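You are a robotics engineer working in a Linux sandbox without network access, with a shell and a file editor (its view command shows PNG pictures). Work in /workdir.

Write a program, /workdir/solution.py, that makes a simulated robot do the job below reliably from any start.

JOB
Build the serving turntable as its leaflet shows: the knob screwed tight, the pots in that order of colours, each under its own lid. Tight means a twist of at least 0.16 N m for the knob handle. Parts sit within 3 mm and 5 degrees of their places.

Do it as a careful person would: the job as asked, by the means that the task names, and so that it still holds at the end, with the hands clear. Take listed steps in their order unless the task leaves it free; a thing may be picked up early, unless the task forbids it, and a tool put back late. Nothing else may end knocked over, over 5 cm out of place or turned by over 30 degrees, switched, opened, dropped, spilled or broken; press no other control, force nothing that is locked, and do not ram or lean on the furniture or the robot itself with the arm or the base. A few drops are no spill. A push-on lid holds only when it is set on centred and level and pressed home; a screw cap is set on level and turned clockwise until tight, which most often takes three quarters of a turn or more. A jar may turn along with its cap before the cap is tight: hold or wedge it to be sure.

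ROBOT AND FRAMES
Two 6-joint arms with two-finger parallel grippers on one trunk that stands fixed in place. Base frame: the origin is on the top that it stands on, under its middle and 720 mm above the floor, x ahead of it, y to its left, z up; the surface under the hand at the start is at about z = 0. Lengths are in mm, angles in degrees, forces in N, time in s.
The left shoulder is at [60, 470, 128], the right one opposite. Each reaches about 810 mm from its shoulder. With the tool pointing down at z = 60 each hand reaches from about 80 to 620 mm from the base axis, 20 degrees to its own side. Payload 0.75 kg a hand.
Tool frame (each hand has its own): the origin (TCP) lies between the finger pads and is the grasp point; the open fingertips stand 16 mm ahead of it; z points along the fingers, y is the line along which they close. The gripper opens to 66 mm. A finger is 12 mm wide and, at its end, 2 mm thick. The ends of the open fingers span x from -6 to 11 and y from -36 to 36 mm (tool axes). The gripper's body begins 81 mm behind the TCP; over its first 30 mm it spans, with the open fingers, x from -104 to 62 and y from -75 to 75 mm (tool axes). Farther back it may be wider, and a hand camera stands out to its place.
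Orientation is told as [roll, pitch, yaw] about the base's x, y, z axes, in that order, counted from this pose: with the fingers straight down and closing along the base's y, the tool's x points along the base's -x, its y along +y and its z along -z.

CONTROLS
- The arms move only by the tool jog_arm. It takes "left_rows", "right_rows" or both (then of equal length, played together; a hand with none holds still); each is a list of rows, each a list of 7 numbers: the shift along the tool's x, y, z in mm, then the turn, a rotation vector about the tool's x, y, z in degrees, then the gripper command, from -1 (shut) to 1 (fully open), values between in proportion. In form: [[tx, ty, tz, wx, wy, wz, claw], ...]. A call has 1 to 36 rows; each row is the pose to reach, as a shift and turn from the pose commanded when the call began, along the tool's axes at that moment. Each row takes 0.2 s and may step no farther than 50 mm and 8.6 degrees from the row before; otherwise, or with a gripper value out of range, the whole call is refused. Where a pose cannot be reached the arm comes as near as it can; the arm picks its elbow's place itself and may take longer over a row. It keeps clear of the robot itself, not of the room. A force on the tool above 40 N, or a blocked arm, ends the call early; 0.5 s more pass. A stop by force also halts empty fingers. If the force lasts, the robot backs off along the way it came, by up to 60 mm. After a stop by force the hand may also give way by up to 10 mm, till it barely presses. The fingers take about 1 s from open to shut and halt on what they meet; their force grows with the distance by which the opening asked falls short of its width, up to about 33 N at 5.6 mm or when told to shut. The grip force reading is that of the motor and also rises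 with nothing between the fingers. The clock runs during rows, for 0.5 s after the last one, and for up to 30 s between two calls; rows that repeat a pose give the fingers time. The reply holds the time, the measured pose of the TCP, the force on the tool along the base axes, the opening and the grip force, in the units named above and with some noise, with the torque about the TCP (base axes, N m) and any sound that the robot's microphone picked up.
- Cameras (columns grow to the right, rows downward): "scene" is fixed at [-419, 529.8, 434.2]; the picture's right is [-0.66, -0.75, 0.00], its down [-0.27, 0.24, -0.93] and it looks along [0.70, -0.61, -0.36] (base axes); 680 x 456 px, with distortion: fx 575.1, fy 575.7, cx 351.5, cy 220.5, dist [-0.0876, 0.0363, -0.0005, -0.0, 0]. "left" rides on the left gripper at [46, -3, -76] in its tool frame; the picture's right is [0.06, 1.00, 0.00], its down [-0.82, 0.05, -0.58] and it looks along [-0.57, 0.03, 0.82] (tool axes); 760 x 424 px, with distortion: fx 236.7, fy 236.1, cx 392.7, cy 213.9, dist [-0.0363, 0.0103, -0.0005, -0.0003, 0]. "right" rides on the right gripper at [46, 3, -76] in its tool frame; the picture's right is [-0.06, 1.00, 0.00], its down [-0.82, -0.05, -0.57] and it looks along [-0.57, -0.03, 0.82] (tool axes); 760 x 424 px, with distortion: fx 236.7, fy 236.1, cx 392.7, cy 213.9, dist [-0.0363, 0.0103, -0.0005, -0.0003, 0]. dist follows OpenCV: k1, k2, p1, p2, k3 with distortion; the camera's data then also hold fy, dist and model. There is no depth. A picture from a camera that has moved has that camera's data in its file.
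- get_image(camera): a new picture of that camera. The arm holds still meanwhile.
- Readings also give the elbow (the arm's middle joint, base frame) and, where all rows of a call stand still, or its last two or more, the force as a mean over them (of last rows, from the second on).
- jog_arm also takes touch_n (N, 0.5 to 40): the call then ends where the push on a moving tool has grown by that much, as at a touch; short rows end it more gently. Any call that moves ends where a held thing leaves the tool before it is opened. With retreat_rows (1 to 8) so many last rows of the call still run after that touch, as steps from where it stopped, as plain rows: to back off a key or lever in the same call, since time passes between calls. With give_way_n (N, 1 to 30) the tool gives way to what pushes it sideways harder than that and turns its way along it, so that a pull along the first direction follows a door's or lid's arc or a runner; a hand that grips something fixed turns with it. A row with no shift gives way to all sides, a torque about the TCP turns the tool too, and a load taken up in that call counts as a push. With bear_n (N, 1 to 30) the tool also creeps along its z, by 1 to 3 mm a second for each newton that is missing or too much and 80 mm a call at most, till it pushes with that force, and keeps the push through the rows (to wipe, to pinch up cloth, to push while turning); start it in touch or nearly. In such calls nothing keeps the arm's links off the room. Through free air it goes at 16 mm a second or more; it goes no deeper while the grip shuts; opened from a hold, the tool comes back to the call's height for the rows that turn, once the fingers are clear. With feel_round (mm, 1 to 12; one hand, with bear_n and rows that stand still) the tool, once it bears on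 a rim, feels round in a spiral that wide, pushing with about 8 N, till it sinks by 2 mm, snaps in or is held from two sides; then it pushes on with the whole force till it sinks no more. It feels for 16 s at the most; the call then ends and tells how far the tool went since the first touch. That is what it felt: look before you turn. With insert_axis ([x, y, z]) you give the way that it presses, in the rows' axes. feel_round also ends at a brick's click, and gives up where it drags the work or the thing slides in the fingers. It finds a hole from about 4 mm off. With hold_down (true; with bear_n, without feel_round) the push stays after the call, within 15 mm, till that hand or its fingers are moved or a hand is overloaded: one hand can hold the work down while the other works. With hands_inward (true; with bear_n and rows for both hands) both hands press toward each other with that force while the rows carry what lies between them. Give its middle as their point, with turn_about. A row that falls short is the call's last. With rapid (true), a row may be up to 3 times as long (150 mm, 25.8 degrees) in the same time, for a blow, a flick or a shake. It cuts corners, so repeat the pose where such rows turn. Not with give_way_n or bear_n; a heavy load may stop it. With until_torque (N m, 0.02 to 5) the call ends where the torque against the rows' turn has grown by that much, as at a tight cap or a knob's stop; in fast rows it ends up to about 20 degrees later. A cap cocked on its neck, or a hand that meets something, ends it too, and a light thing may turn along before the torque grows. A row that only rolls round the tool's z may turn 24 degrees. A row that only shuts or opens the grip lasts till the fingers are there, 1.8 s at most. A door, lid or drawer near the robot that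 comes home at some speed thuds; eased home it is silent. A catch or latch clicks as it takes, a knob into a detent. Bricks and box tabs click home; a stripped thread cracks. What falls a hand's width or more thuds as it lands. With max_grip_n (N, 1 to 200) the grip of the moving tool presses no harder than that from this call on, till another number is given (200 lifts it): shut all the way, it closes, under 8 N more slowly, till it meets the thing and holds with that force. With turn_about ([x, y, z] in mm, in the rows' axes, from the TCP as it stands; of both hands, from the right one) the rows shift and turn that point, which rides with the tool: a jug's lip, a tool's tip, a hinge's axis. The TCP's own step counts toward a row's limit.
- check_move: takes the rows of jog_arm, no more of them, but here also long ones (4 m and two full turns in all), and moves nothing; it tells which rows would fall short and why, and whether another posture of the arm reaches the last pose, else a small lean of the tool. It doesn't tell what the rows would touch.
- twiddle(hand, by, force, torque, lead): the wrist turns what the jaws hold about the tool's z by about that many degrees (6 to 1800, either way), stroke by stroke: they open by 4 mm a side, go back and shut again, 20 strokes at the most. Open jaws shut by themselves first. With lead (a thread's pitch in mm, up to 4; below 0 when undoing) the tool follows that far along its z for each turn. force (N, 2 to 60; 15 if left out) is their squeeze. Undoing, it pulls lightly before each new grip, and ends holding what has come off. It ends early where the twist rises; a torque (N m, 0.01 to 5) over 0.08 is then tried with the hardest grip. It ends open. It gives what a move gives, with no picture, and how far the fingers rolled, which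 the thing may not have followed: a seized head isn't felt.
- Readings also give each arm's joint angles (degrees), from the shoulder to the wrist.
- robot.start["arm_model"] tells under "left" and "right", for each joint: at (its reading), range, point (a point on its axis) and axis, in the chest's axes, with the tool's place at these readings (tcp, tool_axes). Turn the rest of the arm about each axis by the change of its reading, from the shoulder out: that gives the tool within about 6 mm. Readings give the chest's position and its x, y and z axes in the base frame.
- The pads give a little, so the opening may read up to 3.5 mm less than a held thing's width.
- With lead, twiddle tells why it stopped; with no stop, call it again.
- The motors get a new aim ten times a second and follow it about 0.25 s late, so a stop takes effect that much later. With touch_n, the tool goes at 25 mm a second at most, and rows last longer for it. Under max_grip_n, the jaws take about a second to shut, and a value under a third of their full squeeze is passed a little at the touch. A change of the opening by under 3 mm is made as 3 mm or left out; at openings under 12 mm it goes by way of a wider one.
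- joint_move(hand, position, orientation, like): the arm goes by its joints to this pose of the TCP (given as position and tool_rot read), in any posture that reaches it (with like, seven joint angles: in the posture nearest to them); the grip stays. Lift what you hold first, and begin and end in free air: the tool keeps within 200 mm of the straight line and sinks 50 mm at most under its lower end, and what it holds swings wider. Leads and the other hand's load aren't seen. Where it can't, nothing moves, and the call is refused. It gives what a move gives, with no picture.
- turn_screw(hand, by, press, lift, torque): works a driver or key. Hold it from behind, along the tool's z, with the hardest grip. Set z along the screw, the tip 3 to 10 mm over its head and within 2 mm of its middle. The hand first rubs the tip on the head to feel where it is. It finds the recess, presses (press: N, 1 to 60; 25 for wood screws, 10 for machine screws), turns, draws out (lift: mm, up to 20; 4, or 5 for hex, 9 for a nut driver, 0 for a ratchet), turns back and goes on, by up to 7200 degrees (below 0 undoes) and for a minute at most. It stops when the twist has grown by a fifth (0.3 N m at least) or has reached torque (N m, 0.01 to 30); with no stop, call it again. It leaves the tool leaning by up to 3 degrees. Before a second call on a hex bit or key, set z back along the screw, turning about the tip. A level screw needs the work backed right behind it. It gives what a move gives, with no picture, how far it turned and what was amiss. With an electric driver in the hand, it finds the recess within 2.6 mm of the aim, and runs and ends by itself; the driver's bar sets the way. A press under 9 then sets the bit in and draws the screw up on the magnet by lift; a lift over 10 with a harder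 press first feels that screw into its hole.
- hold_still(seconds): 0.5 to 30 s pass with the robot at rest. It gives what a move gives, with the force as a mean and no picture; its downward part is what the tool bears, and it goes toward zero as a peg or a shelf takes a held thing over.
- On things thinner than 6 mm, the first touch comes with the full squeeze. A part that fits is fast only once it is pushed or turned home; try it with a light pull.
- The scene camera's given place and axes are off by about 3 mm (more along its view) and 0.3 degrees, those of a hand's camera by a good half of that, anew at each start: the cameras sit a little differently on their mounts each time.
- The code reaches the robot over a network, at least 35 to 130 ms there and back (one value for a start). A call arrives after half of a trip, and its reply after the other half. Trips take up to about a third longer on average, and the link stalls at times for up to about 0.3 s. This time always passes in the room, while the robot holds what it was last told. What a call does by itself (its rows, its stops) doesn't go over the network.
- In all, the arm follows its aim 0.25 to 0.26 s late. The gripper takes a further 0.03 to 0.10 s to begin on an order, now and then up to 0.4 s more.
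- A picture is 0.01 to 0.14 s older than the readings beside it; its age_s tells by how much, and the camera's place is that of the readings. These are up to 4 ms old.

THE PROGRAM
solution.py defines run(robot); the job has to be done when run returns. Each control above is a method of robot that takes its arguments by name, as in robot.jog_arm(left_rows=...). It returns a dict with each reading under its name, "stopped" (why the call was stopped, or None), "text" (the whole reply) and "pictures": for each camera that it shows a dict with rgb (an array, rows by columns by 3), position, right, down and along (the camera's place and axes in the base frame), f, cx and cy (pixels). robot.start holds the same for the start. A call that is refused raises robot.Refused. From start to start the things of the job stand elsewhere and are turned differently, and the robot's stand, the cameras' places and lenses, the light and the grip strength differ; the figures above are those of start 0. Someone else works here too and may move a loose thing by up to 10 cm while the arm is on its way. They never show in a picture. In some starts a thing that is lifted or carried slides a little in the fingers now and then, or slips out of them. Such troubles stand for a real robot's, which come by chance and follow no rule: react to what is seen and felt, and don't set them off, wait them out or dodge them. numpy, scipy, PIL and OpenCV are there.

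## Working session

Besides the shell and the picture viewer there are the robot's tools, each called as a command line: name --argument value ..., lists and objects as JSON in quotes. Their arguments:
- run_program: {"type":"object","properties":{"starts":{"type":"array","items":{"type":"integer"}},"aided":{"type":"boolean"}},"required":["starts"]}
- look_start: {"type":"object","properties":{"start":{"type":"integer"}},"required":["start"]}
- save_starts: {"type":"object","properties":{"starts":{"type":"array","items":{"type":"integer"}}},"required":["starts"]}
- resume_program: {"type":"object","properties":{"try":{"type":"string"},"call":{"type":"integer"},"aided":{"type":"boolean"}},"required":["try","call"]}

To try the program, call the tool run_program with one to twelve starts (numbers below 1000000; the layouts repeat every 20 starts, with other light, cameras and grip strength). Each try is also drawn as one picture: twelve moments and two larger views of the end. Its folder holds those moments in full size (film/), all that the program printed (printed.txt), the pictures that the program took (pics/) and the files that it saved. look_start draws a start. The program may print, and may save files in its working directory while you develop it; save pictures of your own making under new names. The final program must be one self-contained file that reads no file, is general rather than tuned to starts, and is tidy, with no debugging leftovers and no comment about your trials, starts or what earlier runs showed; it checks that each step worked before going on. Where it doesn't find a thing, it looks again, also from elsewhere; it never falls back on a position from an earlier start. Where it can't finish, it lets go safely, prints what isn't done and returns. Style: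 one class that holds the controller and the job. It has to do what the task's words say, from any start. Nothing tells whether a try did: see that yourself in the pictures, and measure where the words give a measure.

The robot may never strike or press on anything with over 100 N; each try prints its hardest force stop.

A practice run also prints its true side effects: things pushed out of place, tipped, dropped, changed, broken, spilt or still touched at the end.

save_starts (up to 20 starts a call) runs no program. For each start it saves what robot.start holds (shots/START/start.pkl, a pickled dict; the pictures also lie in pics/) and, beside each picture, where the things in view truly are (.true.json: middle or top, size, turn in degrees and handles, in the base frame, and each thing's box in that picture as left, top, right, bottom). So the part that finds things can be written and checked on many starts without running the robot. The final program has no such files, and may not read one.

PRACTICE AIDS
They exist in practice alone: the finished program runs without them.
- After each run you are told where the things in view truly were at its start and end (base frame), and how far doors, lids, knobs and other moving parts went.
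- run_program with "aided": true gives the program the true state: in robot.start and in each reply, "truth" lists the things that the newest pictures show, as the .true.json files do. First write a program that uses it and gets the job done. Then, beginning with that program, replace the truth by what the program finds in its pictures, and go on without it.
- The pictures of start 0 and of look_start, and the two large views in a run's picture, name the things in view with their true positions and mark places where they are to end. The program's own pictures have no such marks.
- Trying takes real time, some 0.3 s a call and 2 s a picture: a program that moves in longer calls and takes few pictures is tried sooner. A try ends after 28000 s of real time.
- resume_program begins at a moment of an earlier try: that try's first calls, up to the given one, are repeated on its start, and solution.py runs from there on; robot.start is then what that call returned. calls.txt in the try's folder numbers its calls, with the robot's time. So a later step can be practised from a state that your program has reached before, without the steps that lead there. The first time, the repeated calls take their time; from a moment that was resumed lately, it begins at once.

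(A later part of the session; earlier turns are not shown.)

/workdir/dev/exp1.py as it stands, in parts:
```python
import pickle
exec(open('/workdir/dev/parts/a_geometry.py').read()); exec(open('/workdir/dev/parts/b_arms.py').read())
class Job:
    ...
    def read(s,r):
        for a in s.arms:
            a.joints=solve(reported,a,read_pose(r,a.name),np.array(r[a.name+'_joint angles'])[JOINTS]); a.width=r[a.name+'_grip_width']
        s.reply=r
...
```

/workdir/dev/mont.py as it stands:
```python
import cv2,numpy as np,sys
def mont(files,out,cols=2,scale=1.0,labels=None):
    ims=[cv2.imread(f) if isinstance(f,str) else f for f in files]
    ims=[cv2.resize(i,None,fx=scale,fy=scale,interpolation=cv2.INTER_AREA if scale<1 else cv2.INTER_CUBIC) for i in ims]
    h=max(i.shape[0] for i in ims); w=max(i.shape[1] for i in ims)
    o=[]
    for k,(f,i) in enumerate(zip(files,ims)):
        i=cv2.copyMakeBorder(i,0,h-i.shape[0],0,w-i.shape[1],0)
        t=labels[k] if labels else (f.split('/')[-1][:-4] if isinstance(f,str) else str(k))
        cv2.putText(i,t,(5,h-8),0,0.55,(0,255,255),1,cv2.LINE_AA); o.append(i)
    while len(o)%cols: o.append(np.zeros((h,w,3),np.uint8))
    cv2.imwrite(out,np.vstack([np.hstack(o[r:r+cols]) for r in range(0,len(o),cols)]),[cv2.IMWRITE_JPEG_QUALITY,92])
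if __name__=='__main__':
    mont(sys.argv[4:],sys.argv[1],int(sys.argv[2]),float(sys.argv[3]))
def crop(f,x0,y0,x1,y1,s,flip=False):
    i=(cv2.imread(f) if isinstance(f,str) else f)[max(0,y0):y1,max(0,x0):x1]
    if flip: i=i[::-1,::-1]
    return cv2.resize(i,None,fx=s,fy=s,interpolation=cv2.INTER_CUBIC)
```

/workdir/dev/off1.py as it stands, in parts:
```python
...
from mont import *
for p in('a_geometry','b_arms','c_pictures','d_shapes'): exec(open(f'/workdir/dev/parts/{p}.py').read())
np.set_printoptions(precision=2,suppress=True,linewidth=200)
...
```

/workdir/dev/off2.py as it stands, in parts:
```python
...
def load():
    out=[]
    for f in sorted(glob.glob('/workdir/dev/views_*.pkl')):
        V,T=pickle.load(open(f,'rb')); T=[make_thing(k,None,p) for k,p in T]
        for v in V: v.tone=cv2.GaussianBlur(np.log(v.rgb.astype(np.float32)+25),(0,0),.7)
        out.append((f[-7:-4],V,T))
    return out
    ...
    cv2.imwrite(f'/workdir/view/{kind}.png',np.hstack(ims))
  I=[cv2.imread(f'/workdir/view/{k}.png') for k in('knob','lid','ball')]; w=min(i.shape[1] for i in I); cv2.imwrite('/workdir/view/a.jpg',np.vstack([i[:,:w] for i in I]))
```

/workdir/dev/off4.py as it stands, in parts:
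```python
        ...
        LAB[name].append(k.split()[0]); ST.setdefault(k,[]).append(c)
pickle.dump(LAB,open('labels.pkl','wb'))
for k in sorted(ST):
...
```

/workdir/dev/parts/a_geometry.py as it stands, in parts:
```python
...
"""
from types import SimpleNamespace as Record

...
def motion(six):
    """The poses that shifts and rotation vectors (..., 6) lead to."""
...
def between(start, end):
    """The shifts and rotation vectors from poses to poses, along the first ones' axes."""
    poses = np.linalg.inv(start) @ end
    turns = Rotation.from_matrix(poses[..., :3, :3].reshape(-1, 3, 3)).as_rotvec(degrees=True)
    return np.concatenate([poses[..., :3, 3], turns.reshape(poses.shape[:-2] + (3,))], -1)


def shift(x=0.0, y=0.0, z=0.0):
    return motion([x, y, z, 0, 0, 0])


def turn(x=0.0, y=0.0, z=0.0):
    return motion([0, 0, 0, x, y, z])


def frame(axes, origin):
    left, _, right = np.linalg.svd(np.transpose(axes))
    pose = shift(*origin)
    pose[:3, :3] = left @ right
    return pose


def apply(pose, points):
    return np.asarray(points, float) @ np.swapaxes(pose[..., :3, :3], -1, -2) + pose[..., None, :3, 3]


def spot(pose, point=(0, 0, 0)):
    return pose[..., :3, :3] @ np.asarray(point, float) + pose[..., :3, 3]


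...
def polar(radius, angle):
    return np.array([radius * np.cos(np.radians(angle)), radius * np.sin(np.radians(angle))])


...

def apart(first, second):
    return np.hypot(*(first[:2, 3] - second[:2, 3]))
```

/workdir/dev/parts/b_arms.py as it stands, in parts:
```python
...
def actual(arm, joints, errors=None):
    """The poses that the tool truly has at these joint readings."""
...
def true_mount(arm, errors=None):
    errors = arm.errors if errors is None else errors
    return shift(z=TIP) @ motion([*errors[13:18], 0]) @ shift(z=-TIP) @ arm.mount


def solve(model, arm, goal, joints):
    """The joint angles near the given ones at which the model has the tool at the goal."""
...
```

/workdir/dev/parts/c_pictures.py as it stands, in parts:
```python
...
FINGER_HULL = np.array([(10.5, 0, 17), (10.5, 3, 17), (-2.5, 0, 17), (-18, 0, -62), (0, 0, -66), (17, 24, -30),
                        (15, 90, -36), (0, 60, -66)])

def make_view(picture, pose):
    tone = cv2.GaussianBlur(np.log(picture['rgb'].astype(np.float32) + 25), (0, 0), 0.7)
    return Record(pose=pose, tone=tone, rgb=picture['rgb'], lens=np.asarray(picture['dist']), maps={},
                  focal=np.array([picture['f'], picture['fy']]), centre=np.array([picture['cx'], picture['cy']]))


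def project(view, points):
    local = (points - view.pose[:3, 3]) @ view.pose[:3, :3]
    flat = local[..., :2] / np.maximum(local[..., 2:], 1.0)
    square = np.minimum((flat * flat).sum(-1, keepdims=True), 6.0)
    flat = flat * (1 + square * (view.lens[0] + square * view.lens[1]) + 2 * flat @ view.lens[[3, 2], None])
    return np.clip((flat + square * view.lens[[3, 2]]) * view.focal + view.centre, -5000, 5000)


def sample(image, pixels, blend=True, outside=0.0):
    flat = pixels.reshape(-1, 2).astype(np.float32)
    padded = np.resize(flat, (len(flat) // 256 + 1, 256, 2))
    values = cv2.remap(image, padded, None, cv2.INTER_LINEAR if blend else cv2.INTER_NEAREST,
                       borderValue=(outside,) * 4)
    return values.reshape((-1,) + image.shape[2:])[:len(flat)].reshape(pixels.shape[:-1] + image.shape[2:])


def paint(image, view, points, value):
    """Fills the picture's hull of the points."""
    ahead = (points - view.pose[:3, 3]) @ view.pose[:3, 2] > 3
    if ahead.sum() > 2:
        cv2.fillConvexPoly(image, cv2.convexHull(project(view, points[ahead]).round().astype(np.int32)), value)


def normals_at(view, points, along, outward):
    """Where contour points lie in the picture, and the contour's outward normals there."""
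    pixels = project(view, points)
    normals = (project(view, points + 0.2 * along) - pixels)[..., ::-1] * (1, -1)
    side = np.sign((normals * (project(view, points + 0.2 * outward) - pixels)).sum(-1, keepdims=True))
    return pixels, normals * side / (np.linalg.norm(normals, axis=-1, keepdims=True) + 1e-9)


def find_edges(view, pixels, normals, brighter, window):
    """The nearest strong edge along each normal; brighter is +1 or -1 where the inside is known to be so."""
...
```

```bash
cd /workdir/dev && python - <<'E'
import re
s=open('parts/c_pictures.py').read()
s=s.replace('''def make_view(picture, pose):
    tone = cv2.GaussianBlur(np.log(picture['rgb'].astype(np.float32) + 25), (0, 0), 0.7)
    return Record(pose=pose, tone=tone, rgb=picture['rgb'], lens=np.asarray(picture['dist']), maps={},
                  focal=np.array([picture['f'], picture['fy']]), centre=np.array([picture['cx'], picture['cy']]))
''','''def make_view(picture, pose):
    """A picture with what is read off it: tones and their grain for edges, shades for colours."""
    rgb = picture['rgb'].astype(np.float32)
    tone = cv2.GaussianBlur(np.log(rgb + 25), (0, 0), 0.7)
    across, down = (cv2.Sobel(tone, cv2.CV_32F, *order) / 8 for order in ((1, 0), (0, 1)))
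    grain = np.dstack([(across ** 2 - down ** 2).sum(2), 2 * (across * down).sum(2)])
    grain = cv2.GaussianBlur(grain / (np.linalg.norm(grain, axis=2, keepdims=True) + 0.003), (0, 0), 1.5)
    shades = np.log(cv2.GaussianBlur(rgb, (0, 0), 1) + 8) @ np.float32([[1, 0, 1 / 3], [-1, -1, 1 / 3], [0, 1, 1 / 3]])
    return Record(pose=pose, picture=picture, tone=tone, grain=grain, shades=shades, lens=np.asarray(picture['dist']),
                  focal=np.array([picture['f'], picture['fy']]), centre=np.array([picture['cx'], picture['cy']]))
''')
open('parts/c_pictures.py','w').write(s)
s=open('parts/a_geometry.py').read()
s=s.replace("from types import","from itertools import permutations, product\nfrom types import")
s=s.replace('''def apart(first, second):
    return np.hypot(*(first[:2, 3] - second[:2, 3]))
''','''def apart(first, second):
    return np.linalg.norm(first[..., :2, 3] - second[..., :2, 3], axis=-1)


def grid(span, step):
    """Level shifts that cover a square."""
    ticks = np.arange(-np.ceil(span / step), np.ceil(span / step) + 1) * step
    return np.stack(np.meshgrid(ticks, ticks, [0.0]), -1).reshape(-1, 3)


def moved(pose, shifts):
    """Copies of a pose, shifted along the base's axes."""
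    poses = np.tile(pose, (len(shifts), 1, 1))
    poses[:, :3, 3] += shifts
    return poses
''')
open('parts/a_geometry.py','w').write(s)
E
cat > parts/d_shapes.py <<'E'
# ---------------------------------------------------------------- the parts

RINGS = [polar(75, 60 * index) for index in range(6)]
WELLS = [polar(77.1, 90 + 72 * index) for index in range(5)]
DRAWN_POTS = [0.4 * well for well in WELLS]
BALL_PROFILE = [(10 * np.cos(angle), 10 + 10 * np.sin(angle)) for angle in np.radians(np.arange(-70, 90, 10))]
# The leaflet leans back on its stand; its frame lies in the middle of its drawing "from above".
LEAFLET_SLOPE = shift(z=60) @ turn(y=30) @ frame([(0, -1, 0), (0, 0, 1), (-1, 0, 0)], (0, 0, 0))
LEAFLET_CORNERS = np.array([(60, -69, 0), (60, 232, 0), (-360, 232, 0), (-360, -69, 0)])


def outline(profile, brighter=0, centre=(0, 0)):
    """Samples of the contour of a convex turned solid; a profile of one (radius, height) is a plain circle."""
    profile = np.array(profile, float)
    count = int(np.clip(1.3 * profile[:, 0].max(), 24, 80))
    outward = np.c_[polar(1, np.arange(count) * 360 / count).T, np.zeros(count)]
    return (np.tile(centre, (count, 1)), np.tile(np.resize(profile, (16, 2)), (count, 1, 1)),
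            np.cross((0, 0, 1), outward), outward, np.full(count, brighter))


def circle(radius, height, count=12):
    return np.c_[polar(radius, np.arange(count) * 360 / count).T, np.full(count, height)]


def gather(outlines):
    centres, profiles, along, outward, brighter = (np.concatenate(column) for column in zip(*outlines))
    profiles = profiles if np.ptp(profiles[:, 2:] - profiles[:, :-2]) else profiles[:, :2]
    return Record(centres=centres, profiles=profiles, along=along, outward=outward, brighter=brighter)


def make_shape(rims, skin, around, solids, pattern=(), period=0):
    """What a kind of part looks like.

    Rims are the outlines round its axis and pattern the others, which repeat with the period. Skin are points that
    have its colour, around are points that have not, and solids are cylinders (radius, foot, top) that enclose it.
    """
    return Record(rims=gather(rims), edges=gather([*rims, *pattern]), skin=np.vstack(skin), around=around,
                  solids=solids, period=period, top=max([top for _, _, top in solids], default=0))


SHAPES = {
    'base': make_shape(
        [outline([(100, 1), (100, 20)], -1)], [circle(45, 20), circle(94, 20)], circle(112, 0),
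        [(100, 0, 20), (6, 20, 99)],
        [outline([(radius, 30)], sign, ring) for ring in RINGS for radius, sign in ((14.55, 1), (10.3, -1))], 60),
    'platter': make_shape(
        [outline([(115, 1), (115, 8.2)]), outline([(6.5, 44)], -1), outline([(18.9, 44)])],
        [circle(50, 8), circle(108, 8)], circle(127, 0), [(115, 0, 18), (19, 18, 44)],
        [outline([(radius, 17.7)], sign, well) for well in WELLS for radius, sign in ((32.9, 1), (29, -1))], 72),
    'pot': make_shape([outline([(28, 42)]), outline([(24, 42)], -1)], [circle(26, 42)], circle(36, 42), [(28, 0, 42)]),
    'lid': make_shape([outline([(28, 9)])], [circle(23, 11), circle(14, 14, 6)], circle(36, 9),
                      [(28, 0, 15), (9, 15, 31)]),
    'knob': make_shape([outline([(16, 38), (16, 47), (9, 53)], -1)], [circle(10, 46, 8), circle(0, 50, 1)],
                       circle(28, 46), [(16, 0, 54)]),
    'ball': make_shape([outline(BALL_PROFILE)], [circle(5, 15, 6), circle(0, 15, 1)], circle(18, 8), [(10, 0, 20)]),
    'leaflet': make_shape([outline([(46, 0)], -1)], [circle(16, 0), circle(43, 0)], circle(52, 0), [],
                          [outline([(11, 0)], 0, pot) for pot in DRAWN_POTS], 72),
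}
# Colours against the table's, on a log scale: red over green, blue over green, brightness; middle and spread.
COLOURS = {
    'red': ((.43, .09, -.35), (.13, .07, .35)), 'green': ((-.35, -.1, -.26), (.11, .1, .35)),
    'yellow': ((.04, -.42, -.07), (.06, .13, .35)), 'blue': ((-.31, .42, -.25), (.1, .1, .35)),
    'white': ((-.12, .19, .3), (.05, .06, .25)), 'steel': ((-.14, .22, .2), (.06, .07, .35)),
    'dark brown': ((.08, .07, -.62), (.06, .09, .22)), 'brown': ((.16, -.04, -.45), (.055, .08, .25)),
    'printed brown': ((.2, -.1, -.4), (.12, .15, .35)),
}
POT_COLOURS = ('red', 'green', 'yellow', 'blue', 'white')


def make_thing(kind, colour, height=0.0):
    """A part that lies loose at a height, or that sits at a seat in the frame of a host."""
    rest = LEAFLET_SLOPE if kind == 'leaflet' else shift(z=height)
    return Record(kind=kind, colour=colour, shape=SHAPES[kind], rest=rest, pose=None, stay=None, host=None, seat=None,
                  name=f'{colour} {kind}' if colour in POT_COLOURS else kind)


def contour(edges, poses, eye):
    """The points of outlines, in their own frame, that an eye sees as edges."""
    eye = np.einsum('...ji,...j->...i', poses[..., :3, :3], eye - poses[..., :3, 3])[..., None, :]
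    ahead = ((eye[..., :2] - edges.centres) * edges.outward[:, :2]).sum(-1)
    steep = (edges.profiles[..., 0] - ahead[..., None]) / np.maximum(eye[..., 2:] - edges.profiles[..., 1], 1)
    corner = edges.profiles[np.arange(len(edges.centres)), steep.argmax(-1)]
    return np.concatenate([edges.centres + corner[..., :1] * edges.outward[:, :2], corner[..., 1:]], -1)


def show(view, edges, poses):
    """Outlines at these poses: own points, pixels, normals, and which of them are in sight."""
    local = contour(edges, poses, spot(view.pose))
    axes = np.swapaxes(poses[..., :3, :3], -1, -2)
    points = apply(poses, local)
    pixels, normals = normals_at(view, points, edges.along @ axes, edges.outward @ axes)
    return local, pixels, normals, in_sight(view, points, pixels)


def in_sight(view, points, pixels):
    return sample(view.cover, pixels, False, 1000) < points[..., 2] + 3


def cover_up(view, things):
    """Notes for each pixel the height of the fingers or of the given things that it shows."""
    hulls = [apply(thing.pose, np.vstack([circle(radius, foot, 24), circle(radius, top, 24)]))
             for thing in things for radius, foot, top in thing.shape.solids]
    hulls += [apply(thing.pose, LEAFLET_CORNERS) for thing in things if thing.kind == 'leaflet']
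    cover = np.full(view.tone.shape[:2], -100, np.float32)
    for hull in sorted(hulls, key=lambda points: points[:, 2].max()):
        paint(cover, view, hull, float(hull[:, 2].max()))
    for side in (1, -1):
        paint(cover, view, apply(view.tool, (FINGER_HULL + (0, view.width / 2, 0)) * (1, side, 1)), 1000)
    cover[[0, -1]] = cover[:, [0, -1]] = 1000
    view.cover = cv2.dilate(cover, np.ones((5, 5), np.uint8))


def fit(view, edges, start, spread, windows):
    """Fits outlines to the picture's edges, leaning toward the starting pose by its spread."""
    pose, growth = start, 0.0
    nudges = motion(0.02 * np.eye(6))
    stiffness = np.diag(np.append(spread, 0.25) ** -2.0)
    for window in windows:
        local, pixels, normals, seen = show(view, edges, pose)
        marks, found = find_edges(view, pixels, normals, edges.brighter, window)
        misses = ((marks - pixels) * normals).sum(1) - growth
        slopes = ((project(view, apply(pose @ nudges, local)) - pixels) * normals).sum(2).T / 0.02
        slopes = np.c_[slopes, np.ones(len(slopes))]
        pull, change = stiffness @ np.append(between(pose, start), -growth), np.zeros(7)
        for _ in range(6):
            weighted = slopes.T * (seen & found) / (0.16 + ((misses - slopes @ change) * 1.6 / window) ** 2)
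            change = np.linalg.solve(weighted @ slopes + stiffness, weighted @ misses + pull)
        pose, growth = pose @ motion(change[:6]), growth + change[6]
    close = seen & found & (np.abs(misses - slopes @ change) < 0.6 + 0.15 * np.median(np.hypot(*slopes.T[:2])))
    # What the edges alone tell of the pose, as a root of its weight and the offset that goes with it.
    weight, lean = weighted @ slopes, weighted @ (misses - slopes @ change)
    share = weight[:6, 6] / (weight[6, 6] + stiffness[6, 6])
    lean = lean[:6] - share * (lean[6] - stiffness[6, 6] * growth)
    doubt = np.linalg.inv(weight[:6, :6] - np.outer(share, weight[6, :6]) + 1e-4 * np.eye(6))
    root = np.linalg.inv(np.linalg.cholesky(doubt + np.diag([.3, .3, .3, .08, .08, .08]) ** 2))
    return Record(pose=pose, seen=seen.mean(), support=close.sum() / (seen.sum() + 0.1 * len(seen)), root=root,
                  offset=root @ doubt @ lean, relative=np.linalg.inv(view.pose) @ pose)


def edge_score(view, edges, poses):
    """How well the picture's edges run along the outlines, for each of many poses."""
    _, pixels, normals, seen = show(view, edges, poses)
    wanted = np.stack([normals[..., 0] ** 2 - normals[..., 1] ** 2, 2 * normals.prod(-1)], -1)
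    scores = (sample(view.grain, pixels) * wanted).sum(-1) * seen
    return scores.sum(-1) / (seen.sum(-1) + 0.25 * scores.shape[-1])


def likeness(view, colour, points):
    """What share of the points that are in sight has the colour."""
    pixels = project(view, points)
    seen = in_sight(view, points, pixels)
    middle, spread = COLOURS[colour]
    distance = (((sample(view.shades, pixels) - view.table - middle) / spread) ** 2).sum(-1)
    return (seen / (1 + (distance / 6) ** 2)).sum(-1) / (seen.sum(-1) + 0.1 * seen.shape[-1])


def table_shade(view):
    points = grid(300, 10) + (spot(view.pose)[0], spot(view.pose)[1], 0)
    pixels = project(view, points)
    shades = sample(view.shades, pixels)[in_sight(view, points, pixels) & (abs(points[:, 0] - 280) < 190)]
    lighter = shades[shades[:, 2] > np.percentile(shades[:, 2], 30)]
    return np.median(lighter, 0)


def find(view, thing, expected, span, spread):
    """The best fit of a thing within a span of an expected pose, or None where the picture doesn't show it there."""
    shape = thing.shape

    def colour_score(shifts):
        inside, outside = (likeness(view, thing.colour, apply(expected, points) + shifts[:, None])
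                           for points in (shape.skin, shape.around))
        return inside * (1 - 0.6 * outside)

    step = max(0.6, (view.pose[2, 3] - expected[2, 3] - shape.skin[0, 2]) / 130, span / 250)
    shifts = grid(max(span - step, 0), 3 * step)
    shifts = shifts[on_table(spot(expected) + shifts)]
    scores = colour_score(shifts)
    best = np.argsort(-scores)[:160]
    shifts = (shifts[best[scores[best] > 0.2], None] + grid(step, step)).reshape(-1, 3)
    if not len(shifts):
        return None
    scores = colour_score(shifts) * edge_score(view, shape.rims, moved(expected, shifts))
    results = []
    while scores.max() > 0.04 and len(results) < 4:
        chosen = shifts[scores.argmax()]
        scores[np.linalg.norm(shifts - chosen, axis=1) < 5 * step] = 0
        pose = shift(*chosen) @ expected
        if shape.period:
            pose = fit(view, shape.rims, pose, (*spread[:5], 0.01), (10, 6, 4) if spread[2] > 3 else (4,)).pose
            poses = pose @ motion(np.outer(np.arange(-shape.period / 2, shape.period / 2), np.eye(6)[5]))
            turned = between(pose, poses[edge_score(view, shape.edges, poses).argmax()])[5]
            pose = (pose if spread[2] > 3 else shift(*(spot(pose) - spot(expected))[:2]) @ expected) @ turn(z=turned)
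        result = fit(view, shape.edges, pose, spread, (5, 3, 2, 2))
        result.likeness = likeness(view, thing.colour, apply(result.pose, shape.skin))
        results.append(result)
        if result.support > 0.7 and result.likeness > 0.6:
            break
    results = [result for result in results if result.seen > 0.3 and result.support > 0.5 and result.likeness > 0.35]
    return max(results, key=lambda result: result.support * result.likeness, default=None)


def on_table(points):
    return (abs(points[:, 0] - 330) < 400) & (abs(points[:, 1]) < 680)


def read_colours(view, leaflet):
    """The colours of the pots in the leaflet's drawing, counter-clockwise, or None where they aren't plain."""
    rings = [apply(leaflet.pose, circle(7.5, 0) + (*pot, 0)) for pot in DRAWN_POTS]
    if not all(in_sight(view, ring, project(view, ring)).all() for ring in rings):
        return None
    shades = np.array([np.median(sample(view.shades, project(view, ring)), 0) - view.table for ring in rings])
    misses = {order: np.linalg.norm((shades - [COLOURS[colour][0] for colour in order])[:, :2], axis=1).max()
              for order in permutations(POT_COLOURS)}
    first, second = sorted(misses, key=misses.get)[:2]
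    return first if misses[first] < 0.7 * misses[second] else None


def calibrate(arms, sightings, stays):
    """Adjusts the arms' errors and the things' places so that all sightings agree, and tells how well they do.

    A stay is a level pose at which a thing has stood untouched; a sighting refers to one of them.
    """
    count, size = len(sightings), len(ERROR_SPREAD)
    hand, stay, joints, relative, root, offset = (np.array([getattr(sighting, name) for sighting in sightings])
                                                  for name in ('hand', 'stay', 'joints', 'relative', 'root', 'offset'))

    def misfit(errors, places):
        cameras = np.empty((count, 4, 4))
        for index, arm in enumerate(arms):
            cameras[hand == index] = actual(arm, joints[hand == index], errors[index]) @ true_mount(arm, errors[index])
        return np.einsum('nij,nj->ni', root, between(cameras @ relative, places[stay])) - offset

    errors, places = np.array([arm.errors for arm in arms]), np.array(stays)
    stiffness = np.concatenate([ERROR_SPREAD ** -2.0] * 2 + [np.full(3 * len(stays), 1e-3)])
    level, rows = [0, 1, 5], np.arange(count)
    for scale in (30, 10, 4, 3):
        misses, slopes = misfit(errors, places), np.zeros((count, 6, len(stiffness)))
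        for index, nudge in enumerate(0.01 * np.eye(size)):
            slopes[rows, :, hand * size + index] = (misfit(errors + nudge, places) - misses) / 0.01
        for index, nudge in enumerate(motion(0.01 * np.eye(6)[level])):
            slopes[rows, :, 2 * size + 3 * stay + index] = (misfit(errors, places @ nudge) - misses) / 0.01
        weights = np.repeat(1 / (1 + (misses ** 2).sum(1) / scale ** 2), 6)
        slopes = slopes.reshape(6 * count, -1)
        pull = stiffness * np.concatenate([errors.ravel(), np.zeros(3 * len(stays))])
        change = -np.linalg.solve(slopes.T * weights @ slopes + np.diag(stiffness),
                                  slopes.T * weights @ misses.ravel() + pull)
        errors = errors + change[:2 * size].reshape(2, size)
        places = places @ motion(change[2 * size:].reshape(-1, 3) @ np.eye(6)[level])
    for arm, values in zip(arms, errors):
        arm.errors = values
    stays[:] = places
    return np.linalg.norm(misses, axis=1)


E
cat > off5.py <<'E'
# global search on the calibrated survey views
import pickle,glob,time,sys
from mont import *
for p in('a_geometry','b_arms','c_pictures','d_shapes'): exec(open(f'/workdir/dev/parts/{p}.py').read())
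np.set_printoptions(precision=2,suppress=True,linewidth=200)
LAB=pickle.load(open('labels.pkl','rb')); COL={'base':'dark brown','platter':'brown','knob':'brown','ball':'steel'}
def load():
  for f in sorted(glob.glob('views_*.pkl')):
    name=f[-7:-4]; V0,T0=pickle.load(open(f,'rb')); V=[]; T=[]
    for o in V0:
        v=make_view(dict(rgb=o.rgb,dist=o.lens,f=o.focal[0],fy=o.focal[1],cx=o.centre[0],cy=o.centre[1]),o.pose); v.tool=o.tool; v.width=66; v.h=o.h
        if not V or V[-1].h!=v.h: cover_up(v,[]); tb=table_shade(v)
        v.table=tb; V.append(v)
    for (k,p),c in zip(T0,LAB[name]):
        if c is None: continue
        t=make_thing(k,COL.get(k,c),11 if k=='ball' else 0); t.pose=p; T.append(t)
    yield name,V,T
if __name__=='__main__':
  R={}
  for name,V,T in load():
    lf=make_thing('leaflet','printed brown'); best=None
    for i,v in enumerate(V):
        cover_up(v,[]); r=find(v,lf,shift(520,0)@lf.rest,330,(50,50,6,1,1,20))
        if r:
            lf.pose=r.pose; print(name,i,spot(r.pose),'%.2f %.2f %.2f'%(r.seen,r.support,r.likeness),read_colours(v,lf))
            if best is None or r.support>best.support: best=r
    lf.pose=best.pose
    for i in (0,1,5,7,8,10,11,16,17,18,19):
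        v=V[i]
        for t in T:
            if t.kind=='ball' and t is not [o for o in T if o.kind=='ball'][2]: continue
            # worst case: only earlier kinds are known
            order=['base','platter','pot','lid','knob','ball']; known=[o for o in T if order.index(o.kind)<order.index(t.kind)]
            cover_up(v,known+([lf] if t.kind!='base' else [])); t0=time.time(); r=find(v,t,shift(*spot(v.pose)[:2])@t.rest,400,(50,50,1.5,.3,.3,20)); t0=time.time()-t0
            cover_up(v,[o for o in T if o is not t]+[lf]); vis=show(v,t.shape.edges,t.pose)[3].mean(); d=np.linalg.norm(spot(t.pose)-spot(v.pose))
            ok=r and min(apart(r.pose,o.pose) for o in T if o.name==t.name)<7
            R.setdefault(t.kind,[]).append((name,i,t.name,vis,d,'hit' if ok else 'false' if r else 'none',r and (round(r.seen,2),round(r.support,2),round(r.likeness,2),spot(r.pose).round()),t0))
  for k,L in R.items():
    H=np.array([x[6][:3] for x in L if x[5]=='hit']); print(k,'hits',len(H),'support',np.percentile(H[:,1],[0,10,50]),'like',np.percentile(H[:,2],[0,10,50]),'time %.2f'%np.mean([x[7] for x in L]))
    print('  missed',[(x[0],x[1],x[2],round(x[3],2),int(x[4])) for x in L if x[5]!='hit' and x[3]>.75 and x[4]<430])
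    print('  false',[(x[0],x[1],x[2],x[6]) for x in L if x[5]=='false'])
E
time python off5.py 2>&1 | sed 's/np.float64//g; s/array//g' | cut -c1-1500
```

```text
106 0 [534.96 -83.47  58.82] 1.00 0.90 0.82 ('white', 'blue', 'yellow', 'green', 'red')
106 1 [534.15 -83.2   59.43] 0.45 0.80 0.75 None
106 2 [535.3  -84.18  58.64] 0.93 0.90 0.87 ('white', 'blue', 'yellow', 'green', 'red')
106 3 [535.1  -83.65  58.91] 1.00 0.90 0.82 ('white', 'blue', 'yellow', 'green', 'red')
106 5 [534.26 -84.71  58.05] 1.00 0.84 0.73 ('white', 'blue', 'yellow', 'green', 'red')
106 6 [535.31 -87.66  58.3 ] 0.87 0.83 0.78 None
106 7 [538.29 -85.93  57.11] 0.44 0.80 0.67 None
106 9 [533.24 -82.79  59.81] 0.41 0.79 0.69 None
106 10 [535.59 -82.26  58.42] 1.00 0.91 0.84 ('white', 'blue', 'yellow', 'green', 'red')
106 12 [535.21 -82.16  58.85] 1.00 0.91 0.85 ('white', 'blue', 'yellow', 'green', 'red')
106 13 [535.47 -80.93  57.89] 0.67 0.87 0.86 None
106 15 [534.64 -82.36  58.76] 1.00 0.91 0.86 ('white', 'blue', 'yellow', 'green', 'red')
106 18 [535.57 -81.25  58.46] 0.94 0.86 0.79 ('white', 'blue', 'yellow', 'green', 'red')
106 19 [535.86 -80.31  58.9 ] 0.80 0.89 0.84 None
106 20 [534.2  -80.68  59.19] 1.00 0.91 0.88 ('white', 'blue', 'yellow', 'green', 'red')
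119 0 [537.81 -66.29  58.51] 1.00 0.91 0.82 ('white', 'blue', 'yellow', 'green', 'red')
119 2 [537.99 -66.52  59.14] 1.00 0.91 0.88 ('white', 'blue', 'yellow', 'green', 'red')
119 3 [538.62 -66.58  58.76] 1.00 0.90 0.82 ('white', 'blue', 'yellow', 'green', 'red')
119 5 [537.81 -68.08  58.36] 1.00 0.83 0.74 ('white', 'blue', 'yellow', 'green', 'red')
119 6 [537.87 -68.49  59.26] 1.00 0.86 0.78 ('white', 'blue', 'yellow', 'green', 'red')
119 7 [540.42 -68.36  58.68] 1.00 0.85 0.76 ('white', 'blue', 'yellow', 'green', 'red')
119 10 [537.19 -64.93  58.94] 1.00 0.90 0.84 ('white', 'blue', 'yellow', 'green', 'red')
119 12 [537.67 -64.86  58.8 ] 1.00 0.91 0.84 ('white', 'blue', 'yellow', 'green', 'red')
119 13 [537.86 -63.91  58.7 ] 0.87 0.89 0.83 ('white', 'blue', 'yellow', 'green', 'red')
119 15 [536.8  -65.08  59.12] 1.00 0.91 0.84 ('white', 'blue', 'yellow', 'green', 'red')
119 18 [537.43 -64.34  59.12] 0.85 0.87 0.79 None
119 19 [538.66 -63.22  58.79] 0.69 0.87 0.83 None
119 20 [536.74 -63.98  59.45] 1.00 0.91 0.83 ('white', 'blue', 'yellow', 'green', 'red')
203 0 [534.17 -72.12  58.56] 1.00 0.91 0.81 ('white', 'blue', 'yellow', 'green', 'red')
203 1 [534.11 -72.73  59.09] 0.65 0.85 0.79 None
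203 2 [535.25 -72.98  58.24] 0.52 0.84 0.82 None
203 3 [534.78 -72.64  58.69] 1.00 0.91 0.83 ('white', 'blue', 'yellow', 'green', 'red')
203 4 [535.43 -72.58  58.85] 0.76 0.84 0.79 None
203 5 [535.33 -74.78  56.95] 1.00 0.84 0.76 ('white', 'blue', 'yellow', 'green', 'red')
203 6 [535.53 -75.73  57.15] 0.85 0.83 0.79 None
203 10 [534.77 -70.68  58.51] 1.00 0.91 0.82 ('white', 'blue', 'yellow', 'green', 'red')
203 12 [534.51 -70.49  58.6 ] 1.00 0.91 0.83 ('white', 'blue', 'yellow', 'green', 'red')
203 13 [534.96 -69.81  57.94] 0.82 0.89 0.83 None
203 15 [534.01 -70.79  58.62] 1.00 0.91 0.83 ('white', 'blue', 'yellow', 'green', 'red')
203 18 [536.23 -69.83  57.34] 0.86 0.87 0.77 None
203 19 [536.01 -68.55  58.58] 0.89 0.90 0.83 None
203 20 [533.81 -69.5   59.03] 1.00 0.91 0.86 ('white', 'blue', 'yellow', 'green', 'red')
205 0 [501.31 -62.86  58.4 ] 1.00 0.91 0.81 ('white', 'blue', 'yellow', 'green', 'red')
205 1 [501.06 -64.19  58.67] 0.66 0.83 0.80 None
205 2 [500.74 -63.39  58.63] 0.83 0.89 0.85 None
205 3 [501.56 -63.3   58.55] 1.00 0.90 0.82 ('white', 'blue', 'yellow', 'green', 'red')
205 4 [502.36 -65.05  58.59] 0.51 0.82 0.74 None
205 5 [501.49 -66.9   57.17] 1.00 0.80 0.76 ('white', 'blue', 'yellow', 'green', 'red')
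205 6 [500.92 -67.19  58.13] 0.92 0.84 0.80 ('white', 'blue', 'yellow', 'green', 'red')
205 9 [502.16 -65.29  59.34] 0.50 0.82 0.70 None
205 10 [500.12 -61.26  58.9 ] 1.00 0.91 0.85 ('white', 'blue', 'yellow', 'green', 'red')
205 12 [500.3  -61.53  58.93] 1.00 0.91 0.86 ('white', 'blue', 'yellow', 'green', 'red')
205 13 [500.21 -60.73  58.7 ] 0.89 0.90 0.85 None
205 15 [499.85 -61.8   59.12] 1.00 0.91 0.86 ('white', 'blue', 'yellow', 'green', 'red')
205 16 [499.27 -60.12  58.65] 0.62 0.86 0.83 None
205 18 [500.01 -60.88  58.99] 0.65 0.83 0.79 None
205 19 [499.91 -60.69  59.78] 1.00 0.90 0.84 ('white', 'blue', 'yellow', 'green', 'red')
205 20 [499.03 -60.39  59.76] 0.49 0.83 0.77 None
208 0 [544.1  -28.55  59.93] 1.00 0.91 0.84 ('white', 'blue', 'yellow', 'green', 'red')
208 2 [545.71 -28.79  58.82] 1.00 0.91 0.89 ('white', 'blue', 'yellow', 'green', 'red')
208 3 [544.85 -28.44  59.71] 1.00 0.91 0.86 ('white', 'blue', 'yellow', 'green', 'red')
208 5 [544.76 -29.04  59.56] 1.00 0.88 0.81 ('white', 'blue', 'yellow', 'green', 'red')
208 6 [544.35 -28.93  59.91] 0.70 0.88 0.84 None
208 7 [547.6  -30.29  57.74] 0.55 0.85 0.72 None
208 10 [545.15 -27.64  59.21] 1.00 0.90 0.86 ('white', 'blue', 'yellow', 'green', 'red')
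208 12 [545.45 -27.54  59.34] 1.00 0.91 0.87 ('white', 'blue', 'yellow', 'green', 'red')
208 13 [545.55 -26.35  58.65] 1.00 0.91 0.89 ('white', 'blue', 'yellow', 'green', 'red')
208 15 [545.2  -27.61  59.3 ] 1.00 0.91 0.88 ('white', 'blue', 'yellow', 'green', 'red')
208 18 [544.8  -27.47  59.79] 0.63 0.80 0.78 None
208 19 [545.47 -27.09  59.9 ] 0.96 0.90 0.84 ('white', 'blue', 'yellow', 'green', 'red')
208 20 [544.51 -26.61  59.69] 0.79 0.89 0.88 None
209 0 [ 534.69 -187.6    57.45] 1.00 0.84 0.78 ('white', 'blue', 'yellow', 'green', 'red')
209 1 [ 534.59 -188.66   57.32] 1.00 0.79 0.74 ('white', 'blue', 'yellow', 'green', 'red')
209 3 [ 535.24 -188.58   57.49] 0.83 0.85 0.78 None
209 4 [ 538.79 -192.21   56.85] 1.00 0.73 0.75 ('white', 'blue', 'yellow', 'green', 'red')
209 5 [ 536.48 -194.42   54.61] 1.00 0.71 0.73 ('white', 'blue', 'yellow', 'green', 'red')
209 6 [ 536.1  -195.48   56.23] 0.52 0.74 0.76 None
209 8 [ 537.74 -189.68   58.64] 0.45 0.75 0.73 None
209 9 [ 537.56 -192.09   57.14] 0.40 0.71 0.64 None
209 10 [ 535.13 -185.68   56.27] 0.38 0.79 0.72 None
209 11 [ 533.71 -184.45   58.2 ] 0.64 0.87 0.85 None
209 14 [ 534.56 -183.9    58.68] 0.42 0.81 0.78 None
209 15 [ 534.59 -185.65   56.83] 0.40 0.80 0.74 None
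209 16 [ 532.17 -182.86   56.84] 0.58 0.83 0.77 None
209 17 [ 536.33 -182.3    53.54] 1.00 0.89 0.79 ('white', 'blue', 'yellow', 'green', 'red')
209 18 [ 538.49 -183.35   54.43] 1.00 0.85 0.75 ('white', 'blue', 'yellow', 'green', 'red')
209 19 [ 536.56 -181.52   57.86] 0.83 0.89 0.84 None
209 20 [ 532.58 -183.05   58.36] 1.00 0.91 0.87 ('white', 'blue', 'yellow', 'green', 'red')
209 21 [ 531.7  -182.47   58.85] 0.44 0.80 0.78 None
215 0 [534.51 -81.13  58.21] 1.00 0.90 0.81 ('white', 'blue', 'yellow', 'green', 'red')
215 1 [535.07 -81.73  58.57] 0.57 0.82 0.79 None
215 2 [534.6  -81.19  58.66] 0.86 0.90 0.86 None
215 3 [535.32 -80.84  58.23] 1.00 0.90 0.82 ('white', 'blue', 'yellow', 'green', 'red')
215 5 [533.88 -82.88  57.38] 1.00 0.81 0.77 ('white', 'blue', 'yellow', 'green', 'red')
215 6 [533.58 -83.57  58.26] 0.75 0.84 0.80 None
215 9 [532.86 -80.19  59.86] 0.47 0.77 0.76 None
215 10 [535.67 -79.07  57.22] 1.00 0.91 0.83 ('white', 'blue', 'yellow', 'green', 'red')
215 12 [534.72 -79.    58.53] 1.00 0.91 0.84 ('white', 'blue', 'yellow', 'green', 'red')
215 13 [534.68 -78.14  57.9 ] 0.55 0.85 0.85 None
215 15 [534.29 -79.3   58.14] 1.00 0.91 0.86 ('white', 'blue', 'yellow', 'green', 'red')
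215 18 [537.49 -77.25  55.91] 1.00 0.89 0.78 ('white', 'blue', 'yellow', 'green', 'red')
215 19 [537.6  -75.73  57.63] 0.84 0.89 0.83 None
215 20 [533.07 -77.54  59.2 ] 1.00 0.91 0.87 ('white', 'blue', 'yellow', 'green', 'red')
217 0 [ 535.89 -178.74   59.13] 1.00 0.90 0.82 ('white', 'blue', 'yellow', 'green', 'red')
217 1 [ 535.76 -178.39   59.34] 1.00 0.85 0.77 ('white', 'blue', 'yellow', 'green', 'red')
217 3 [ 537.64 -180.16   58.65] 0.75 0.88 0.79 None
217 4 [ 535.31 -178.53   59.36] 1.00 0.83 0.72 ('white', 'blue', 'yellow', 'green', 'red')
217 5 [ 535.61 -179.03   58.88] 1.00 0.82 0.72 ('white', 'blue', 'yellow', 'green', 'red')
217 6 [ 540.   -187.72   55.85] 0.42 0.78 0.79 None
217 11 [ 537.34 -177.21   58.57] 0.72 0.86 0.87 None
217 14 [ 538.22 -177.08   58.53] 0.47 0.82 0.78 None
217 16 [ 535.86 -176.85   57.91] 0.65 0.87 0.79 None
217 17 [ 536.47 -177.18   58.49] 1.00 0.90 0.81 ('white', 'blue', 'yellow', 'green', 'red')
217 18 [ 537.75 -177.1    58.62] 1.00 0.90 0.78 ('white', 'blue', 'yellow', 'green', 'red')
217 19 [ 537.25 -176.82   59.93] 1.00 0.91 0.85 ('white', 'blue', 'yellow', 'green', 'red')
217 20 [ 536.39 -176.66   59.29] 1.00 0.91 0.88 ('white', 'blue', 'yellow', 'green', 'red')
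217 21 [ 535.79 -176.34   59.44] 0.42 0.81 0.74 None
base hits 69 support [0.51 0.57 0.78] like [0.49 0.71 0.78] time 0.15
  missed []
  false []
ball hits 46 support [0.56 0.64 0.72] like [0.59 0.85 0.89] time 0.06
  missed []
  false [('106', 5, 'ball', ((0.75), (0.64), (0.9), ([510., 518.,  11.]))), ('119', 0, 'ball', ((0.75), (0.64), (0.89), ([ 177., -325.,   11.]))), ('119', 16, 'ball', ((0.5), (0.56), (0.85), ([ 665., -124.,   11.]))), ('203', 19, 'ball', ((0.33), (0.67), (0.41), ([372.,  49.,  11.])))]
platter hits 30 support [0.51 0.62 0.74] like [0.53 0.69 0.79] time 0.18
  missed []
  false []
pot hits 191 support [0.5  0.53 0.72] like [0.6  0.74 0.84] time 0.10
  missed [('106', 1, 'white pot', (1.0), 418), ('203', 1, 'white pot', (1.0), 423), ('205', 1, 'white pot', (1.0), 378), ('215', 19, 'blue pot', (0.84), 403)]
  false [('205', 16, 'yellow pot', ((1.0), (0.5), (0.64), ([ 405., -371.,   -1.]))), ('208', 8, 'yellow pot', ((1.0), (0.53), (0.7), ([ 331., -184.,   -3.])))]
lid hits 130 support [0.54 0.68 0.86] like [0.51 0.74 0.86] time 0.08
  missed []
  false [('106', 0, 'white lid', ((0.33), (0.64), (0.56), ([  98., -307.,   -0.]))), ('106', 5, 'white lid', ((0.67), (0.54), (0.63), ([599., 533.,  -0.]))), ('106', 5, 'yellow lid', ((0.61), (0.62), (0.4), ([545., 533.,  -0.]))), ('119', 5, 'white lid', ((0.53), (0.62), (0.64), ([606., 530.,   0.]))), ('215', 8, 'green lid', ((1.0), (0.51), (0.86), ([ 166., -226.,    0.]))), ('217', 5, 'white lid', ((0.33), (0.58), (0.69), ([527., 408.,  -0.])))]
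knob hits 3 support [0.79 0.8  0.83] like [0.85 0.85 0.86] time 0.07
  missed []
  false [('208', 7, 'knob', ((1.0), (0.53), (0.84), ([349., 208.,   1.])))]
real	2m16.095s
user	2m19.231s
sys	0m2.668s
```

```bash
cd /workdir/dev && sed -i 's/shift(z=60) @ turn(y=30)/shift(z=59) @ turn(y=30)/' parts/d_shapes.py && cat > off6.py <<'E'
from off5 import *
def upright(v,P,size=(70,80),s=4,z=25):
    e=spot(v.pose); c=spot(P,(0,0,z)); f=(c-e)/np.linalg.norm(c-e); r=np.cross(f,(0,0,1)); r/=np.linalg.norm(r); u=np.cross(r,f)
    X,Y=np.meshgrid(np.arange(-size[0]/2,size[0]/2,1/s),np.arange(size[1]/2,-size[1]/2,-1/s)); W=c+X[...,None]*r+Y[...,None]*u
    im=cv2.remap(v.picture['rgb'][...,::-1].copy(),project(v,W).astype(np.float32),None,cv2.INTER_CUBIC)
    def pr(Q): d=Q-e; k=np.linalg.norm(c-e)/(d@f); return np.c_[(d@r)*k+size[0]/2,size[1]/2-(d@u)*k]*s
    return im,pr,np.degrees(np.arcsin(-f[2]))
if __name__=='__main__':
  A=list(load()); rows=[]
  for kind,n,z,size,dm in(('knob',7,27,(54,72),340),('pot',5,25,(76,76),330)):
    C=[]
    for name,V,T in A:
        for t in T:
            if t.kind!=kind: continue
            for v in V[10:]:
                d=np.linalg.norm(spot(t.pose)-spot(v.pose))
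                if d>dm: continue
                cover_up(v,[o for o in T if o is not t])
                if show(v,t.shape.edges,t.pose)[3].mean()>.95: C.append((np.arcsin((v.pose[2,3]-z)/d),v,t,T))
    C.sort(key=lambda c:c[0]); C=[C[i] for i in np.linspace(0,len(C)-1,n).astype(int)]; ims=[]
    for _,v,t,T in C:
        cover_up(v,[o for o in T if o is not t]); r=fit(v,t.shape.edges,t.pose,(50,50,1.5,.3,.3,20),(5,3,2,2))
        im,pr,el=upright(v,r.pose,size,4,z); o=im.copy(); loc,u,nn,seen=show(v,t.shape.edges,r.pose); m,fd=find_edges(v,u,nn,t.shape.edges.brighter,2); ok=fd&(np.abs(((m-u)*nn).sum(1))<.7)
        for x,k in zip(pr(apply(r.pose,loc)),ok): cv2.circle(o,tuple(x.astype(int).tolist()),1,(255,255,0) if k else (0,0,255),2 if not k else -1)
        cv2.putText(o,'%d %.2f'%(el,r.support),(3,15),0,.5,(255,255,255)); ims.append(o)
    rows.append(np.hstack(ims))
  w=min(i.shape[1] for i in rows); cv2.imwrite('/workdir/view/a.jpg',np.vstack([i[:,:w] for i in rows]))
E
python off6.py
```

```text
(no output)
```

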